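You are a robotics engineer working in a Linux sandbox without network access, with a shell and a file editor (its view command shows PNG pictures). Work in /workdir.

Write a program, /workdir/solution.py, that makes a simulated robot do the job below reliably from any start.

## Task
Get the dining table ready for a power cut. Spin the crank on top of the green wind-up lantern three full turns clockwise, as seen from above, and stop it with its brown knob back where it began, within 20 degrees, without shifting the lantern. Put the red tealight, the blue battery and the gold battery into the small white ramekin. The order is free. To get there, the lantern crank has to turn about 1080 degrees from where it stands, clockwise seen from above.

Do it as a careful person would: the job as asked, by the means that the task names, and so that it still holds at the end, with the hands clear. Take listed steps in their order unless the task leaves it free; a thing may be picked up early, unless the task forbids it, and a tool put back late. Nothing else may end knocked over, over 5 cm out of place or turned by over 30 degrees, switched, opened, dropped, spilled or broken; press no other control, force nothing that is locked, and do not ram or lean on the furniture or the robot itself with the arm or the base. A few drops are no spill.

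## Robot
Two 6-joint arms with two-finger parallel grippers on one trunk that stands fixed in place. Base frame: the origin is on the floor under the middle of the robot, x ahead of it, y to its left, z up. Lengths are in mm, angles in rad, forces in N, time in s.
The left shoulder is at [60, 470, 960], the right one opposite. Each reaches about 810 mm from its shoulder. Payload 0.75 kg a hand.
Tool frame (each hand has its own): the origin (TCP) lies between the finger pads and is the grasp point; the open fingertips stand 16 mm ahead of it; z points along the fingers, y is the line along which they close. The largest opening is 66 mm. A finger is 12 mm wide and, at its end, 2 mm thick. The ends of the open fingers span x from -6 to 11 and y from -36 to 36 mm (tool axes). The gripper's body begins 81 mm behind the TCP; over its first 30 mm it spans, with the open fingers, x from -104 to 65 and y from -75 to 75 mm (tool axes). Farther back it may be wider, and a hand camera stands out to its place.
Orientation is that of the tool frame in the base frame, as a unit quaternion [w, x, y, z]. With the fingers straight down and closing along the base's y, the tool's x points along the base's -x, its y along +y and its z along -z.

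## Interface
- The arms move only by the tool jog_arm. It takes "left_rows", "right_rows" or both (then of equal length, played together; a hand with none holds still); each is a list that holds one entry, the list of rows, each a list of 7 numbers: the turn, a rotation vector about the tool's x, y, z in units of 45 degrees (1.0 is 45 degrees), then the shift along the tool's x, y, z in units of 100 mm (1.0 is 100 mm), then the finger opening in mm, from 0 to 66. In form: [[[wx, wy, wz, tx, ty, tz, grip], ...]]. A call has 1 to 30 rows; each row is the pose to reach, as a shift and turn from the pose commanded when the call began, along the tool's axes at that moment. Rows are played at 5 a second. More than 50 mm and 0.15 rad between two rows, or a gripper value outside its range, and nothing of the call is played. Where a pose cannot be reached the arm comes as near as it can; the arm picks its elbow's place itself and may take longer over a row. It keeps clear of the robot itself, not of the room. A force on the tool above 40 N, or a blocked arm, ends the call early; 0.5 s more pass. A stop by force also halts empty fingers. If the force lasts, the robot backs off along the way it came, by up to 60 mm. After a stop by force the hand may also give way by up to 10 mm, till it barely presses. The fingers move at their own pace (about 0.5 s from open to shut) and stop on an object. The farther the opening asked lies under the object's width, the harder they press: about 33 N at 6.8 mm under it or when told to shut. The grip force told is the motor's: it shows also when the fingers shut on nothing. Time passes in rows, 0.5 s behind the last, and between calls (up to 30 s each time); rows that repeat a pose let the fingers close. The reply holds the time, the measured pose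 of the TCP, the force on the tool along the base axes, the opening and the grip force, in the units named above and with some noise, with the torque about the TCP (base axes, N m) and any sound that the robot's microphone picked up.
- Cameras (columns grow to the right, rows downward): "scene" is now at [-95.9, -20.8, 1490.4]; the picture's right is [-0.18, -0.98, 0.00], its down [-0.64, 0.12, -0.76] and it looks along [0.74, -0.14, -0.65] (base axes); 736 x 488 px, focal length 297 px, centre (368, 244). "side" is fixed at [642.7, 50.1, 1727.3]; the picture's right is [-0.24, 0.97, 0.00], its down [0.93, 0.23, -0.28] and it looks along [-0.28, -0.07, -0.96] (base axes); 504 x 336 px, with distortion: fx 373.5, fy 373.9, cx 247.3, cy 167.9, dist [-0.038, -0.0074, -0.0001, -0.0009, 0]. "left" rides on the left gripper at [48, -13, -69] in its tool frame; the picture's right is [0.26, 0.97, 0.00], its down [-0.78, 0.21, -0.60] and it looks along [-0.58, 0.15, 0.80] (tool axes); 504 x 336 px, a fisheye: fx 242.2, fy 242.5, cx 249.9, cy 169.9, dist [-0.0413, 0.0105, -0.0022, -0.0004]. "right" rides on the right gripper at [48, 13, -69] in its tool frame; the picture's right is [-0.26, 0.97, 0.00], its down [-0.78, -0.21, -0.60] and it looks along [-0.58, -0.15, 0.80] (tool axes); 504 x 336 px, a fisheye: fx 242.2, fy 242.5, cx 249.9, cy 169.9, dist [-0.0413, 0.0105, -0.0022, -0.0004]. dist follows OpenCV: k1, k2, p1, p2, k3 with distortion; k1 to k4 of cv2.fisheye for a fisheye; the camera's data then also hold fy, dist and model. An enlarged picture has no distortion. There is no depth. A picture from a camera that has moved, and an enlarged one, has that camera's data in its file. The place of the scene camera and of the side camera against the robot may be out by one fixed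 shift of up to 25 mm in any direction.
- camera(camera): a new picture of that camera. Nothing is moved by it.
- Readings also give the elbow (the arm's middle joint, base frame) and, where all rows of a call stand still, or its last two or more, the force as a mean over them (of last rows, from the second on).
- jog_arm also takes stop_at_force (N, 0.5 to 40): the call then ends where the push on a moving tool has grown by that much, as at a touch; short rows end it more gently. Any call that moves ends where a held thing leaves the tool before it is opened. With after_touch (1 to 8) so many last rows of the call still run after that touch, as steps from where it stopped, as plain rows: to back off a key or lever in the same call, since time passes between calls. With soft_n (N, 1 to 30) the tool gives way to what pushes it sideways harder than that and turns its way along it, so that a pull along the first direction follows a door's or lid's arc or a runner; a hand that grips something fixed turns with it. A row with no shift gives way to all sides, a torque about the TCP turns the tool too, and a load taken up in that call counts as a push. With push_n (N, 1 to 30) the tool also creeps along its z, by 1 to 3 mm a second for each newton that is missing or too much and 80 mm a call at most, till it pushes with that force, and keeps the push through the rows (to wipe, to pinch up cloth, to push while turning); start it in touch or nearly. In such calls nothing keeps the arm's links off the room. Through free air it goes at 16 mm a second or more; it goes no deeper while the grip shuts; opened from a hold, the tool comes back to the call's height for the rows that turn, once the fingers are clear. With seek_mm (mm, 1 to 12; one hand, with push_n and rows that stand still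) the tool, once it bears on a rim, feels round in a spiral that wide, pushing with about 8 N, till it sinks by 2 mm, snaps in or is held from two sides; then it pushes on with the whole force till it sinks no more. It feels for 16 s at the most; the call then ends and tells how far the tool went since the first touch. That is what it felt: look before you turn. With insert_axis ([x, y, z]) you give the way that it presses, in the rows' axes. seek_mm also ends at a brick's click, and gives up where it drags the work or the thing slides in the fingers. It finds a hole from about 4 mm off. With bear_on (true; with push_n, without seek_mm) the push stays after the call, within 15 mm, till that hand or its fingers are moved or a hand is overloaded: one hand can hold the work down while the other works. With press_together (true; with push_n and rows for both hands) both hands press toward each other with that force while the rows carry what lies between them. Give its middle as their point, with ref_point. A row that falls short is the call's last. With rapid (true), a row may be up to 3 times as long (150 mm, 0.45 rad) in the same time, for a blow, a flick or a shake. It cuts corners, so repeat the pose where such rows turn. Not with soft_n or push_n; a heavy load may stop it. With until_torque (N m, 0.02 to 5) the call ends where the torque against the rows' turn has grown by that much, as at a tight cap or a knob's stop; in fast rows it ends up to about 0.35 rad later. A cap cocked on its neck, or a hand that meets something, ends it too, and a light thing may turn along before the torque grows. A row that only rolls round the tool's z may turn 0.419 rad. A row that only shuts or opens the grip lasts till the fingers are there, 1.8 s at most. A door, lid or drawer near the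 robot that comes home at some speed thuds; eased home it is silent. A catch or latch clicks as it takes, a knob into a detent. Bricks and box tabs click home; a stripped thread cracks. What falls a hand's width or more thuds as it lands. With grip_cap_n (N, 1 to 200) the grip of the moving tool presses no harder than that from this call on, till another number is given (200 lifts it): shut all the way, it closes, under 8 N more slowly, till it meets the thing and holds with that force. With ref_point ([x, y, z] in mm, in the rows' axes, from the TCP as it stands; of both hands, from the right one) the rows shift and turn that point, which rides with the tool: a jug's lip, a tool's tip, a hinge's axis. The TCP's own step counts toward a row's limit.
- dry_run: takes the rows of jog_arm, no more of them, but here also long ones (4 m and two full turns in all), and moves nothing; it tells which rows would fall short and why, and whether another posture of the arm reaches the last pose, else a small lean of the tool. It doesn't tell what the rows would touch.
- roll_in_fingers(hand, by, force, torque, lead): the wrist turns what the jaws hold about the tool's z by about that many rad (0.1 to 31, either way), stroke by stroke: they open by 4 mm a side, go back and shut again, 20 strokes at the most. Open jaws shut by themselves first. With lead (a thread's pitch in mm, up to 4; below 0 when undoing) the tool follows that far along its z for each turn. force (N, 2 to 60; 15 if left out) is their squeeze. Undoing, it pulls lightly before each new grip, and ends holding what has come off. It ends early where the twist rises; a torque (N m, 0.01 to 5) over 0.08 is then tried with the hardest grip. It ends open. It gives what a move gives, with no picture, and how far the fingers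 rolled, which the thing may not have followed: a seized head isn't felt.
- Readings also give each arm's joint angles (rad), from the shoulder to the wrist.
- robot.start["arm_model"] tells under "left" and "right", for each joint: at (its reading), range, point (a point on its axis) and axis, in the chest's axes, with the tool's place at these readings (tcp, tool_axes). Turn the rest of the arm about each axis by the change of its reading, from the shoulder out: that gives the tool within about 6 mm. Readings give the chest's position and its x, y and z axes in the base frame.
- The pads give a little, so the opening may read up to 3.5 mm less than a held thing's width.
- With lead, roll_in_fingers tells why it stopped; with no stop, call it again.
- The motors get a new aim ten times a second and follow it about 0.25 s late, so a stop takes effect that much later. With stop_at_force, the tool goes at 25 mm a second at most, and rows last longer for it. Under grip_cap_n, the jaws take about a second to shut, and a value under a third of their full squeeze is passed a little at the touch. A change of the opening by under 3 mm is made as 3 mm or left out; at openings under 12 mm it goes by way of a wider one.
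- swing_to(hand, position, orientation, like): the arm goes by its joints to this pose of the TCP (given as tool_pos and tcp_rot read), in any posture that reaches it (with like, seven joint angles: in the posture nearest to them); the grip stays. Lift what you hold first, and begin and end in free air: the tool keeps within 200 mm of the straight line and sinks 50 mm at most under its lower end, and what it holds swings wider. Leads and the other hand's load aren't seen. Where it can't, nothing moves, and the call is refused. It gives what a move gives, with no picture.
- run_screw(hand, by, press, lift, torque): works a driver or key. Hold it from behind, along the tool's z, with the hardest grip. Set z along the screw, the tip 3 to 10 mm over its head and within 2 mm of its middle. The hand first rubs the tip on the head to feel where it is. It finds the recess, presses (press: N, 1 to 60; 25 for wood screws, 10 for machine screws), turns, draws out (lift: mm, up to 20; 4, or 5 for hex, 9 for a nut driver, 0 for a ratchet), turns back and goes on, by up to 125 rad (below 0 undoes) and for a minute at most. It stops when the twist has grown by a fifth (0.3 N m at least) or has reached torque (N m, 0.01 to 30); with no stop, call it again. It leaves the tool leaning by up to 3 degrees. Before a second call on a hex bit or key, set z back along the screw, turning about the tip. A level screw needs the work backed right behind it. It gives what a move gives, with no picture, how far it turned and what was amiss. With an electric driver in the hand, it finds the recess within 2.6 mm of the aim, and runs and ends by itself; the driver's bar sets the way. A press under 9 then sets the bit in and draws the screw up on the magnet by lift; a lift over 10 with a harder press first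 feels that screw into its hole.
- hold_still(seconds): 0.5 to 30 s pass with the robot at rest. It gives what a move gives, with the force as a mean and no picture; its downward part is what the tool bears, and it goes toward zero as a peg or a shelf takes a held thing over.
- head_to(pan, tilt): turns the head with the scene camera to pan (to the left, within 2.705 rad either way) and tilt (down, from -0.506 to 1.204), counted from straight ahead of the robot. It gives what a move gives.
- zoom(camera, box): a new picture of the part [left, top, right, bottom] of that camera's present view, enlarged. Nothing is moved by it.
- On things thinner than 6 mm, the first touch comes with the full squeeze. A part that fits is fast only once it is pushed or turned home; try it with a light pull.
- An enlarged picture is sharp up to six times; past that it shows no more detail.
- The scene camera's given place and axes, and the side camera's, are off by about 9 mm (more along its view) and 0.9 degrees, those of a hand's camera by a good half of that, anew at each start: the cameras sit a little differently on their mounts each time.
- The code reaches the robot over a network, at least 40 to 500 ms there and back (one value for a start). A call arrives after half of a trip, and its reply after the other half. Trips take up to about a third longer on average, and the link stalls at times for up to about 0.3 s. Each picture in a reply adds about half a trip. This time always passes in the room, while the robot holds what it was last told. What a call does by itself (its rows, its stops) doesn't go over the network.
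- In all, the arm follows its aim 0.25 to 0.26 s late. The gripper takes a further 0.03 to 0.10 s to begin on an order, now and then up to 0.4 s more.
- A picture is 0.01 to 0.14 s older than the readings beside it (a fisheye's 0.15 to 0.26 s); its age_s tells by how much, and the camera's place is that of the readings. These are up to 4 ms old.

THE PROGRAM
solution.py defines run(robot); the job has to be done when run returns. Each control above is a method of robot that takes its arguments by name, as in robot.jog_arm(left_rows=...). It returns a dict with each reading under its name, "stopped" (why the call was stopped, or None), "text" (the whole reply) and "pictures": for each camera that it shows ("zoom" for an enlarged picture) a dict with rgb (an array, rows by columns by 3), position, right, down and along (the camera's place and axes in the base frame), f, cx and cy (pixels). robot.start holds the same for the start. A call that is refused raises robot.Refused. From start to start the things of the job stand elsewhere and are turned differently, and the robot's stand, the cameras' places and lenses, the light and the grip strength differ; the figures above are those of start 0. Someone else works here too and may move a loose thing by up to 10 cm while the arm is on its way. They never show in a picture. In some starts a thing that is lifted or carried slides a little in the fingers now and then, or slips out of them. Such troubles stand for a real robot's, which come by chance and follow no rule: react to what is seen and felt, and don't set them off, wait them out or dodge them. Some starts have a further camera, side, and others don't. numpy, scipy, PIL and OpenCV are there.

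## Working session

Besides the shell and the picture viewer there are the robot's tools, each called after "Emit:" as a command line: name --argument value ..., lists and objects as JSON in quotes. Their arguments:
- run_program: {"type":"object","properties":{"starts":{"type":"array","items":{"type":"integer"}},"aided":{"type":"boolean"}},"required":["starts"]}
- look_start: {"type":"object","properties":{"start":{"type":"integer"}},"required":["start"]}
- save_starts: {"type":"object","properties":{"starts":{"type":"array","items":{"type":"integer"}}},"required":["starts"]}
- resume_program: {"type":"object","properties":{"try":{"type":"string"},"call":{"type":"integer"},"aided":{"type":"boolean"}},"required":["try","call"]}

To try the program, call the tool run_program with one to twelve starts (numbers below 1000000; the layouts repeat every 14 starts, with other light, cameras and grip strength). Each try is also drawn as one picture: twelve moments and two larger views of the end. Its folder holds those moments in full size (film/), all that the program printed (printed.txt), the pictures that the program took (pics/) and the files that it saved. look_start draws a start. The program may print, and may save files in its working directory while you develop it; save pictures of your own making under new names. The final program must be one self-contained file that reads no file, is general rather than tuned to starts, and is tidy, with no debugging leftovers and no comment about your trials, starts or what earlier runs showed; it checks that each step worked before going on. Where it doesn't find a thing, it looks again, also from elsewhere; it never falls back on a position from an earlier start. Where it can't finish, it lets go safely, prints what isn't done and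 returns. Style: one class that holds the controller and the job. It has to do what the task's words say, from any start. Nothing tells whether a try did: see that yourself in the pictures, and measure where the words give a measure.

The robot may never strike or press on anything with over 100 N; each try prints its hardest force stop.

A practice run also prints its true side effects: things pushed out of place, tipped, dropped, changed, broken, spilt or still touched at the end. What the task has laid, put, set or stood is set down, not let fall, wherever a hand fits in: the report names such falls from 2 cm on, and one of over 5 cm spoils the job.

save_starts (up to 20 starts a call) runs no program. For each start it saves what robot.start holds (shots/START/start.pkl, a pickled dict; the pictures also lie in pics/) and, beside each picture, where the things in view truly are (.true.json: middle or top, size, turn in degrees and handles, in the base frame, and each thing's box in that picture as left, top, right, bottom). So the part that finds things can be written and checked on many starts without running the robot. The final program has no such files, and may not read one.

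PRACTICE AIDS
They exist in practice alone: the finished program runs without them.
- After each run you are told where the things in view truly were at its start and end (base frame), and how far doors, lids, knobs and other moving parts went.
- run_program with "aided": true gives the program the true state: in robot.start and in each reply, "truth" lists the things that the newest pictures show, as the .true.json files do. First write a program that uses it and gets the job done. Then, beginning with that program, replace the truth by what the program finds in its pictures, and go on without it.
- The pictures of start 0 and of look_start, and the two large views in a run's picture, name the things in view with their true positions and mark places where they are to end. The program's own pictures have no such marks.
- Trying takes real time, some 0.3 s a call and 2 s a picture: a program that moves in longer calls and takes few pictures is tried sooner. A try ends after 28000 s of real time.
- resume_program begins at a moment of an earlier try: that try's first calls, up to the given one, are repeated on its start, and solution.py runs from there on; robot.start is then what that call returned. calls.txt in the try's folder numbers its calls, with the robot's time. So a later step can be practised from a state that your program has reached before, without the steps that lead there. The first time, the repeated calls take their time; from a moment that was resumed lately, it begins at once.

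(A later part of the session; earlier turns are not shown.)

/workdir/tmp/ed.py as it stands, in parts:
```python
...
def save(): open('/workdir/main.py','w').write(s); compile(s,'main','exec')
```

Emit:
run_program --starts '[236132,239143,242154,245165,248176,251187,254198,257209,260220,263231,266242,269253]'

```text
start 236132: the program ran to its end; ended at 355 s after 211 calls; force stops 0; side effects: none; picture: runs/061_start236132/film.png
truly, at the start (base frame, mm): lantern crank middle [551.0, -71.0, 944.0], turned to 0.0 degrees (shut 0.0, open 360.0); tealight middle [525.0, 94.0, 767.0], turned -131.0 degrees; ramekin top [403.0, -49.0, 764.0], turned -135.0 degrees; rechargeable battery middle [622.0, -249.0, 767.0], turned -149.0 degrees; rechargeable battery middle [459.0, 104.0, 767.0], turned -152.0 degrees; ramekin middle [403.0, -49.0, 783.0], turned -135.0 degrees; wind-up lantern middle [573.0, -49.0, 835.0], turned -135.0 degrees
truly, at the end (base frame, mm): lantern crank middle [549.0, -70.0, 944.0], turned to 1084.4 degrees (shut 0.0, open 360.0); tealight middle [403.0, -50.0, 785.0], turned 177.0 degrees; ramekin top [403.0, -47.0, 764.0], turned -136.0 degrees; rechargeable battery middle [404.0, -36.0, 771.0], turned 3.0 degrees; rechargeable battery middle [403.0, -60.0, 771.0], turned -177.0 degrees
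truly, parts that move: lantern crank turns from 0 (shut) to 360 (open) degrees: 0 at the start, 0 to 1084.4 on the way, 1084.4 at the end; salt mill top turns from 0 (shut) to 360 (open) degrees: 0 at the start, 0 to 0 on the way, 0 at the end; lunch bag flap turns from 0 (shut) to 140 (open) degrees: -0 at the start, -0 to -0 on the way, -0 at the end; wallet flap turns from 0 (shut) to 175 (open) degrees: -0 at the start, -0 to -0 on the way, -0 at the end; lunch bag strap turns from 0 (shut) to 90 (open) degrees: -8 at the start, -8 to -8 on the way, -8 at the end
Done.

start 239143: the program ran to its end; ended at 389 s after 220 calls; force stops 0; side effects: none; picture: runs/061_start239143/film.png
truly, at the start (base frame, mm): lantern crank middle [586.0, 35.0, 944.0], turned to 0.0 degrees (shut 0.0, open 360.0); tealight middle [595.0, 235.0, 767.0], turned 70.0 degrees; ramekin top [438.0, 57.0, 764.0], turned -135.0 degrees; rechargeable battery middle [514.0, -66.0, 767.0], turned 175.0 degrees; rechargeable battery middle [487.0, 168.0, 767.0], turned -156.0 degrees; ramekin middle [438.0, 57.0, 783.0], turned -135.0 degrees; wind-up lantern middle [608.0, 57.0, 835.0], turned -135.0 degrees
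truly, at the end (base frame, mm): lantern crank middle [585.0, 34.0, 944.0], turned to 1078.6 degrees (shut 0.0, open 360.0); tealight middle [438.0, 55.0, 785.0], turned 48.0 degrees; ramekin top [438.0, 56.0, 764.0], turned -135.0 degrees; rechargeable battery middle [428.0, 68.0, 771.0], turned -137.0 degrees; rechargeable battery middle [446.0, 46.0, 771.0], turned -147.0 degrees
truly, parts that move: lantern crank turns from 0 (shut) to 360 (open) degrees: 0 at the start, 0 to 1078.6 on the way, 1078.6 at the end; salt mill top turns from 0 (shut) to 360 (open) degrees: 0 at the start, 0 to 0 on the way, 0 at the end; wallet flap turns from 0 (shut) to 175 (open) degrees: -0 at the start, -0 to -0 on the way, -0 at the end
Trouble: the blue battery isn't where it was
Done.

start 242154: the program ran to its end; ended at 349 s after 210 calls; force stops 0; side effects: none; picture: runs/061_start242154/film.png
truly, at the start (base frame, mm): lantern crank middle [586.0, -107.0, 944.0], turned to 0.0 degrees (shut 0.0, open 360.0); tealight middle [609.0, 131.0, 767.0], turned 51.0 degrees; ramekin top [438.0, -85.0, 764.0], turned -135.0 degrees; rechargeable battery middle [552.0, -204.0, 767.0], turned 35.0 degrees; rechargeable battery middle [457.0, 27.0, 767.0], turned 115.0 degrees; ramekin middle [438.0, -85.0, 783.0], turned -135.0 degrees; wind-up lantern middle [608.0, -85.0, 835.0], turned -135.0 degrees
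truly, at the end (base frame, mm): lantern crank middle [586.0, -107.0, 944.0], turned to 1081.0 degrees (shut 0.0, open 360.0); tealight middle [434.0, -92.0, 785.0], turned 38.0 degrees; ramekin top [438.0, -85.0, 764.0], turned -135.0 degrees; rechargeable battery middle [448.0, -88.0, 771.0], turned 91.0 degrees; rechargeable battery middle [430.0, -88.0, 771.0], turned 99.0 degrees; ramekin middle [438.0, -85.0, 783.0], turned -135.0 degrees
truly, parts that move: lantern crank turns from 0 (shut) to 360 (open) degrees: 0 at the start, 0 to 1081 on the way, 1081 at the end; lunch bag flap turns from 0 (shut) to 140 (open) degrees: -0 at the start, -0 to -0 on the way, -0 at the end; salt mill top turns from 0 (shut) to 360 (open) degrees: 0 at the start, 0 to 0 on the way, 0 at the end; wallet flap turns from 0 (shut) to 175 (open) degrees: -0 at the start, -0 to -0 on the way, -0 at the end
Done.

start 245165: the program ran to its end; ended at 401 s after 216 calls; force stops 0; side effects: none; picture: runs/061_start245165/film.png
truly, at the start (base frame, mm): lantern crank middle [586.0, -36.0, 944.0], turned to 0.0 degrees (shut 0.0, open 360.0); tealight middle [537.0, 152.0, 767.0], turned 61.0 degrees; ramekin top [438.0, -14.0, 764.0], turned -135.0 degrees; rechargeable battery middle [540.0, -173.0, 767.0], turned 108.0 degrees; rechargeable battery middle [554.0, 87.0, 767.0], turned -161.0 degrees; ramekin middle [438.0, -14.0, 783.0], turned -135.0 degrees; wind-up lantern middle [608.0, -14.0, 835.0], turned -135.0 degrees
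truly, at the end (base frame, mm): lantern crank middle [585.0, -36.0, 944.0], turned to 1081.4 degrees (shut 0.0, open 360.0); tealight middle [442.0, -20.0, 785.0], turned 21.0 degrees; ramekin top [438.0, -14.0, 764.0], turned -135.0 degrees; rechargeable battery middle [443.0, -7.0, 771.0], turned -172.0 degrees; rechargeable battery middle [442.0, -31.0, 771.0], turned -168.0 degrees
truly, parts that move: lantern crank turns from 0 (shut) to 360 (open) degrees: 0 at the start, 0 to 1081.4 on the way, 1081.4 at the end; wallet flap turns from 0 (shut) to 175 (open) degrees: -0 at the start, -0 to -0 on the way, -0 at the end; salt mill top turns from 0 (shut) to 360 (open) degrees: 0 at the start, 0 to 0 on the way, 0 at the end
Done.

start 248176: the program ran to its end; ended at 436 s after 222 calls; force stops 0; side effects: none; picture: runs/061_start248176/film.png
truly, at the start (base frame, mm): lantern crank middle [586.0, -107.0, 944.0], turned to 0.0 degrees (shut 0.0, open 360.0); tealight middle [549.0, 120.0, 767.0], turned 123.0 degrees; ramekin top [438.0, -85.0, 764.0], turned -135.0 degrees; rechargeable battery middle [619.0, -195.0, 767.0], turned 44.0 degrees; rechargeable battery middle [515.0, -11.0, 767.0], turned -44.0 degrees; ramekin middle [438.0, -85.0, 783.0], turned -135.0 degrees; wind-up lantern middle [608.0, -85.0, 835.0], turned -135.0 degrees
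truly, at the end (base frame, mm): lantern crank middle [589.0, -109.0, 944.0], turned to 1072.9 degrees (shut 0.0, open 360.0); tealight middle [435.0, -93.0, 785.0], turned 106.0 degrees; ramekin top [438.0, -85.0, 764.0], turned -135.0 degrees; rechargeable battery middle [443.0, -80.0, 771.0], turned 147.0 degrees; rechargeable battery middle [432.0, -98.0, 771.0], turned -33.0 degrees
truly, parts that move: lantern crank turns from 0 (shut) to 360 (open) degrees: 0 at the start, 0 to 1072.9 on the way, 1072.9 at the end; wallet flap turns from 0 (shut) to 175 (open) degrees: -0 at the start, -0 to -0 on the way, -0 at the end; salt mill top turns from 0 (shut) to 360 (open) degrees: 0 at the start, 0 to 0 on the way, 0 at the end
Trouble: the gold battery isn't where it was
Done.

start 251187: the program ran to its end; ended at 354 s after 204 calls; force stops 0; side effects: none; picture: runs/061_start251187/film.png
truly, at the start (base frame, mm): lantern crank middle [586.0, -36.0, 944.0], turned to 0.0 degrees (shut 0.0, open 360.0); tealight middle [679.0, 204.0, 767.0], turned -90.0 degrees; ramekin top [438.0, -14.0, 764.0], turned -135.0 degrees; rechargeable battery middle [574.0, -218.0, 767.0], turned -80.0 degrees; rechargeable battery middle [453.0, 95.0, 767.0], turned -69.0 degrees; ramekin middle [438.0, -14.0, 783.0], turned -135.0 degrees; wind-up lantern middle [608.0, -14.0, 835.0], turned -135.0 degrees
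truly, at the end (base frame, mm): lantern crank middle [586.0, -37.0, 944.0], turned to 1078.7 degrees (shut 0.0, open 360.0); tealight middle [435.0, -12.0, 785.0], turned -161.0 degrees; ramekin top [436.0, -14.0, 764.0], turned -136.0 degrees; rechargeable battery middle [427.0, -11.0, 771.0], turned -112.0 degrees; rechargeable battery middle [448.0, -16.0, 771.0], turned -107.0 degrees
truly, parts that move: lantern crank turns from 0 (shut) to 360 (open) degrees: 0 at the start, 0 to 1078.7 on the way, 1078.7 at the end; salt mill top turns from 0 (shut) to 360 (open) degrees: 0 at the start, 0 to 0 on the way, 0 at the end; wallet flap turns from 0 (shut) to 175 (open) degrees: -0 at the start, -0 to -0 on the way, -0 at the end
Done.

start 254198: the program ran to its end; ended at 394 s after 221 calls; force stops 0; side effects: none; picture: runs/061_start254198/film.png
truly, at the start (base frame, mm): lantern crank middle [586.0, -107.0, 944.0], turned to 0.0 degrees (shut 0.0, open 360.0); tealight middle [647.0, 199.0, 767.0], turned 102.0 degrees; ramekin top [438.0, -85.0, 764.0], turned -135.0 degrees; rechargeable battery middle [531.0, -230.0, 767.0], turned 134.0 degrees; rechargeable battery middle [555.0, 153.0, 767.0], turned 115.0 degrees; ramekin middle [438.0, -85.0, 783.0], turned -135.0 degrees; wind-up lantern middle [608.0, -85.0, 835.0], turned -135.0 degrees
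truly, at the end (base frame, mm): lantern crank middle [587.0, -109.0, 944.0], turned to 1074.1 degrees (shut 0.0, open 360.0); tealight middle [440.0, -87.0, 785.0], turned 81.0 degrees; ramekin top [438.0, -85.0, 764.0], turned -135.0 degrees; rechargeable battery middle [424.0, -86.0, 771.0], turned 92.0 degrees; rechargeable battery middle [449.0, -85.0, 771.0], turned 88.0 degrees
truly, parts that move: lantern crank turns from 0 (shut) to 360 (open) degrees: 0 at the start, 0 to 1074.1 on the way, 1074.1 at the end; salt mill top turns from 0 (shut) to 360 (open) degrees: 0 at the start, 0 to 0 on the way, 0 at the end; wallet flap turns from 0 (shut) to 175 (open) degrees: -0 at the start, -0 to -0 on the way, -0 at the end
Trouble: the red tealight isn't where it was
Done.

start 257209: the program ran to its end; ended at 434 s after 207 calls; force stops 0; side effects: none; picture: runs/061_start257209/film.png
truly, at the start (base frame, mm): lantern crank middle [586.0, -36.0, 944.0], turned to 0.0 degrees (shut 0.0, open 360.0); tealight middle [648.0, 117.0, 767.0], turned 156.0 degrees; ramekin top [438.0, -14.0, 764.0], turned -135.0 degrees; rechargeable battery middle [534.0, -118.0, 767.0], turned -74.0 degrees; rechargeable battery middle [424.0, 67.0, 767.0], turned 54.0 degrees; ramekin middle [438.0, -14.0, 783.0], turned -135.0 degrees; wind-up lantern middle [608.0, -14.0, 835.0], turned -135.0 degrees
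truly, at the end (base frame, mm): lantern crank middle [588.0, -38.0, 944.0], turned to 1075.1 degrees (shut 0.0, open 360.0); tealight middle [441.0, -16.0, 785.0], turned 89.0 degrees; ramekin top [438.0, -14.0, 764.0], turned -136.0 degrees; rechargeable battery middle [428.0, -14.0, 771.0], turned -109.0 degrees; rechargeable battery middle [448.0, -18.0, 771.0], turned 72.0 degrees
truly, parts that move: lantern crank turns from 0 (shut) to 360 (open) degrees: 0 at the start, 0 to 1075.1 on the way, 1075.1 at the end; salt mill top turns from 0 (shut) to 360 (open) degrees: 0 at the start, 0 to 0 on the way, 0 at the end; wallet flap turns from 0 (shut) to 175 (open) degrees: -0 at the start, -0 to -0 on the way, -0 at the end
Done.

start 260220: the program ran to its end; ended at 338 s after 208 calls; force stops 0; side effects: none; picture: runs/061_start260220/film.png
truly, at the start (base frame, mm): lantern crank middle [586.0, -36.0, 944.0], turned to 0.0 degrees (shut 0.0, open 360.0); tealight middle [650.0, 275.0, 767.0], turned 149.0 degrees; ramekin top [438.0, -14.0, 764.0], turned -135.0 degrees; rechargeable battery middle [617.0, -240.0, 767.0], turned 154.0 degrees; rechargeable battery middle [545.0, 81.0, 767.0], turned -158.0 degrees; ramekin middle [438.0, -14.0, 783.0], turned -135.0 degrees; wind-up lantern middle [608.0, -14.0, 835.0], turned -135.0 degrees
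truly, at the end (base frame, mm): lantern crank middle [585.0, -36.0, 944.0], turned to 1081.4 degrees (shut 0.0, open 360.0); tealight middle [436.0, -16.0, 785.0], turned 120.0 degrees; ramekin top [438.0, -14.0, 764.0], turned -135.0 degrees; rechargeable battery middle [442.0, -5.0, 771.0], turned 163.0 degrees; rechargeable battery middle [434.0, -25.0, 771.0], turned 161.0 degrees
truly, parts that move: lantern crank turns from 0 (shut) to 360 (open) degrees: 0 at the start, 0 to 1081.4 on the way, 1081.4 at the end; lunch bag flap turns from 0 (shut) to 140 (open) degrees: -0 at the start, -0 to -0 on the way, -0 at the end; wallet flap turns from 0 (shut) to 175 (open) degrees: -0 at the start, -0 to -0 on the way, -0 at the end; salt mill top turns from 0 (shut) to 360 (open) degrees: 0 at the start, 0 to 0 on the way, 0 at the end
Done.

start 263231: the program ran to its end; ended at 440 s after 225 calls; force stops 0; side effects: none; picture: runs/061_start263231/film.png
truly, at the start (base frame, mm): lantern crank middle [551.0, -71.0, 944.0], turned to 0.0 degrees (shut 0.0, open 360.0); tealight middle [533.0, 188.0, 767.0], turned -39.0 degrees; ramekin top [403.0, -49.0, 764.0], turned -135.0 degrees; rechargeable battery middle [482.0, -207.0, 767.0], turned 14.0 degrees; rechargeable battery middle [433.0, 61.0, 767.0], turned 142.0 degrees; ramekin middle [403.0, -49.0, 783.0], turned -135.0 degrees; wind-up lantern middle [573.0, -49.0, 835.0], turned -135.0 degrees
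truly, at the end (base frame, mm): lantern crank middle [553.0, -74.0, 944.0], turned to 1073.1 degrees (shut 0.0, open 360.0); tealight middle [400.0, -50.0, 785.0], turned -77.0 degrees; ramekin top [402.0, -49.0, 764.0], turned -134.0 degrees; rechargeable battery middle [394.0, -53.0, 771.0], turned 105.0 degrees; rechargeable battery middle [413.0, -45.0, 771.0], turned 113.0 degrees
truly, parts that move: lantern crank turns from 0 (shut) to 360 (open) degrees: 0 at the start, 0 to 1073.1 on the way, 1073.1 at the end; lunch bag flap turns from 0 (shut) to 140 (open) degrees: -0 at the start, -0 to -0 on the way, -0 at the end; wallet flap turns from 0 (shut) to 175 (open) degrees: -0 at the start, -0 to -0 on the way, -0 at the end; salt mill top turns from 0 (shut) to 360 (open) degrees: 0 at the start, 0 to 0 on the way, 0 at the end
Trouble: the gold battery isn't where it was
Done.

start 266242: the program ran to its end; ended at 426 s after 235 calls; force stops 0; side effects: none; picture: runs/061_start266242/film.png
truly, at the start (base frame, mm): lantern crank middle [622.0, -1.0, 944.0], turned to 0.0 degrees (shut 0.0, open 360.0); tealight middle [552.0, 134.0, 767.0], turned 58.0 degrees; ramekin top [474.0, 21.0, 764.0], turned -135.0 degrees; rechargeable battery middle [538.0, -98.0, 767.0], turned -96.0 degrees; rechargeable battery middle [595.0, 263.0, 767.0], turned 80.0 degrees; ramekin middle [474.0, 21.0, 783.0], turned -135.0 degrees; wind-up lantern middle [643.0, 21.0, 835.0], turned -135.0 degrees
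truly, at the end (base frame, mm): lantern crank middle [621.0, 0.0, 944.0], turned to 1080.5 degrees (shut 0.0, open 360.0); tealight middle [469.0, 29.0, 785.0], turned 38.0 degrees; ramekin top [471.0, 24.0, 764.0], turned -136.0 degrees; rechargeable battery middle [485.0, 27.0, 771.0], turned -88.0 degrees; rechargeable battery middle [463.0, 21.0, 771.0], turned 100.0 degrees
truly, parts that move: lantern crank turns from 0 (shut) to 360 (open) degrees: 0 at the start, 0 to 1080.5 on the way, 1080.5 at the end; wallet flap turns from 0 (shut) to 175 (open) degrees: -0 at the start, -0 to -0 on the way, -0 at the end; salt mill top turns from 0 (shut) to 360 (open) degrees: 0 at the start, 0 to 0 on the way, 0 at the end
Trouble: the right arm stopped: stopped in row 7 (right hand): the held thing left the tool; the commanded pose is now the measured one
Done.

start 269253: the program ran to its end; ended at 319 s after 197 calls; force stops 0; side effects: none; picture: runs/061_start269253/film.png
truly, at the start (base frame, mm): lantern crank middle [551.0, -1.0, 944.0], turned to 0.0 degrees (shut 0.0, open 360.0); tealight middle [489.0, 113.0, 767.0], turned 176.0 degrees; ramekin top [403.0, 21.0, 764.0], turned -135.0 degrees; rechargeable battery middle [540.0, -199.0, 767.0], turned -82.0 degrees; rechargeable battery middle [502.0, 195.0, 767.0], turned -94.0 degrees; ramekin middle [403.0, 21.0, 783.0], turned -135.0 degrees; wind-up lantern middle [573.0, 21.0, 835.0], turned -135.0 degrees
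truly, at the end (base frame, mm): lantern crank middle [551.0, -2.0, 944.0], turned to 1075.4 degrees (shut 0.0, open 360.0); tealight middle [402.0, 22.0, 785.0], turned 165.0 degrees; ramekin top [403.0, 21.0, 764.0], turned -135.0 degrees; rechargeable battery middle [414.0, 25.0, 771.0], turned -70.0 degrees; rechargeable battery middle [394.0, 22.0, 771.0], turned -70.0 degrees
truly, parts that move: lantern crank turns from 0 (shut) to 360 (open) degrees: 0 at the start, 0 to 1075.4 on the way, 1075.4 at the end; salt mill top turns from 0 (shut) to 360 (open) degrees: 0 at the start, 0 to 0 on the way, 0 at the end; wallet flap turns from 0 (shut) to 175 (open) degrees: -0 at the start, -0 to -0 on the way, -0 at the end
Done.
```

View /workdir/runs/061_start266242/film.png

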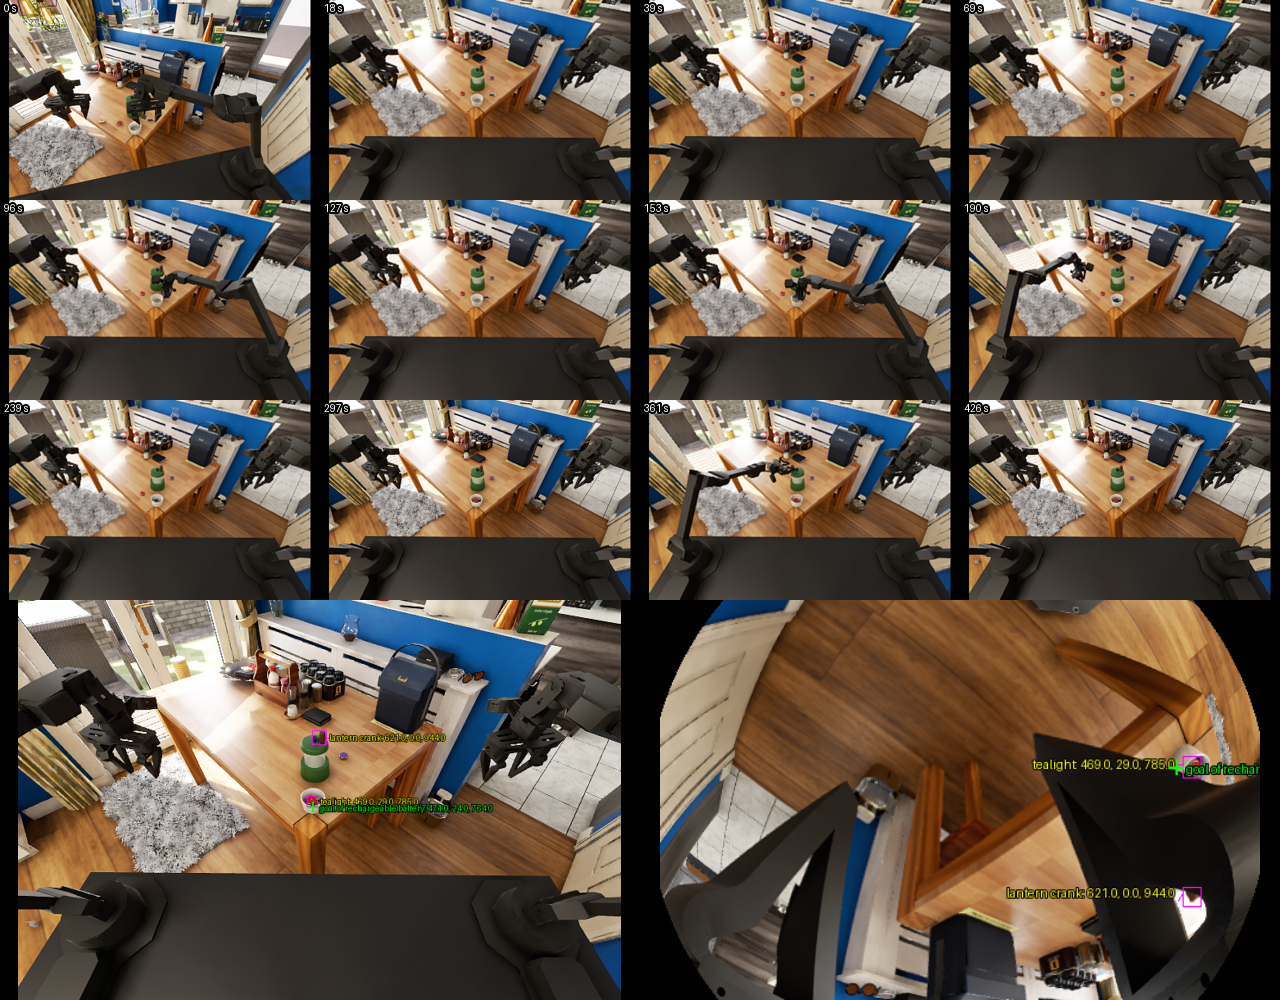

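```bash
cd /workdir; python - <<'E'
import numpy as np
# pivot x, y, end crank middle x, y, turn
D=[(608,-85,583,-110,1075.2),(608,-14,589,-39,1072.8),(608,-85,586,-108,1078),(608,-14,588,-41,1073.7),(608,-85,585,-106,1081.3),(608,-14,588,-38,1074),(608,-14,589,-39,1072.8),(573,-49,550,-71,1082.3),(643,21,622,-2,1075.4),(573,21,551,-2,1075.6),(573,-49,550,-71,1080.1),(573,21,552,-2,1076.7),
(573,-49,549,-70,1084.4),(608,57,585,34,1078.6),(608,-85,586,-107,1081),(608,-14,585,-36,1081.4),(608,-85,589,-109,1072.9),(608,-14,586,-37,1078.7),(608,-85,587,-109,1074.1),(608,-14,588,-38,1075.1),(608,-14,585,-36,1081.4),(573,-49,553,-74,1073.1),(643,21,621,0,1080.5),(573,21,551,-2,1075.4)]
print([round(float(np.hypot(x-px-31*np.cos(np.radians(-135+1080-t)),y-py-31*np.sin(np.radians(-135+1080-t)))),1) for px,py,x,y,t in D], min(d[4] for d in D), max(d[4] for d in D))
E
ls runs/061_start266242/pics | tail -30 | tr '\n' ' '; cat runs/058_*/printed.txt runs/061_*/printed.txt | sort | uniq -c
```

```text
[5.2, 0.5, 0.9, 2.9, 0.7, 0.5, 0.5, 1.0, 1.1, 1.9, 1.0, 0.4, 0.9, 1.7, 0.6, 0.8, 0.5, 0.8, 1.5, 0.3, 0.8, 1.1, 0.7, 2.0] 1072.8 1084.4
220_zoom.json 220_zoom.png 222_zoom.json 222_zoom.png 225_scene.json 225_scene.png 226_zoom.json 226_zoom.png 230_zoom.json 230_zoom.png 233_zoom.json 233_zoom.png 237_zoom.json 237_zoom.png 244_zoom.json 244_zoom.png 248_zoom.json 248_zoom.png 253_zoom.json 253_zoom.png 258_zoom.json 258_zoom.png 262_zoom.json 262_zoom.png 267_zoom.json 267_zoom.png 271_zoom.json 271_zoom.png 272_zoom.json 272_zoom.png      24 Done.
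      2 Trouble: the blue battery isn't where it was
      3 Trouble: the gold battery isn't where it was
      1 Trouble: the left arm stopped: stopped in row 10 (left hand): the held thing left the tool; the commanded pose is now the measured one
      3 Trouble: the red tealight isn't where it was
      1 Trouble: the right arm stopped: stopped in row 7 (right hand): the held thing left the tool; the commanded pose is now the measured one
```

```bash
cd /workdir; python - <<'E'
from PIL import Image
import glob
ims=[]
for d in ('runs/061_start266242','runs/058_start233121','runs/058_start200000','runs/061_start269253'):
    fs=sorted(glob.glob(d+'/pics/*.png')); k=max(i for i,f in enumerate(fs) if 'scene' in f)
    ims.append([fs[k-1],fs[-2]])
W=Image.new('RGB',(4*320,2*320))
for i,p in enumerate(ims):
    for j,f in enumerate(p): W.paste(Image.open(f).convert('RGB').resize((320,320)),(320*i,320*j))
W.save('tmp/final_ends.png')
E
for d in runs/061_start266242 runs/058_start233121; do echo $d; awk '$4=="swing_to"' $d/calls.txt | tr '\n' ';'; echo; done; cmp main.py solution.py && cmp solution.py runs/061_start269253/solution.py && echo "final file = tried file"; grep -n "#" solution.py | grep -iE "start |trial|run [0-9]|debug|todo|earlier" ; wc -l solution.py
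```

```text
runs/061_start266242
2 2.2 s swing_to;5 7.0 s swing_to;67 98.0 s swing_to;69 100.3 s swing_to;
runs/058_start233121
2 2.0 s swing_to;5 7.0 s swing_to;141 195.0 s swing_to;143 197.0 s swing_to;
final file = tried file
1323 solution.py
```

View /workdir/tmp/final_ends.png

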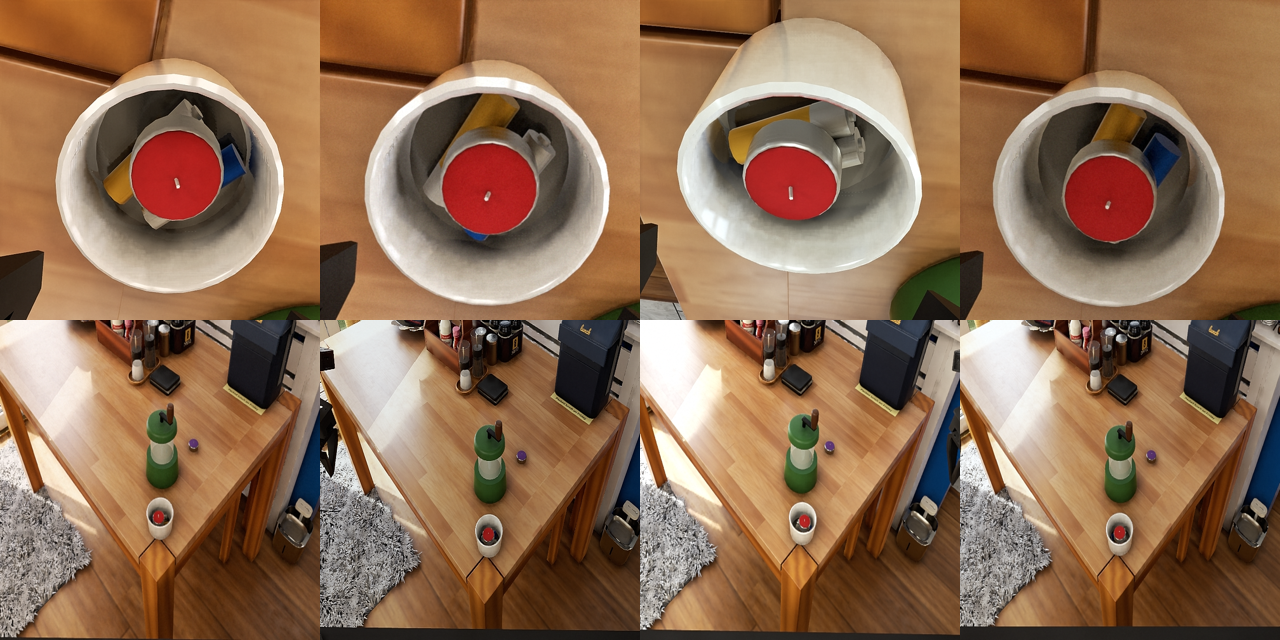

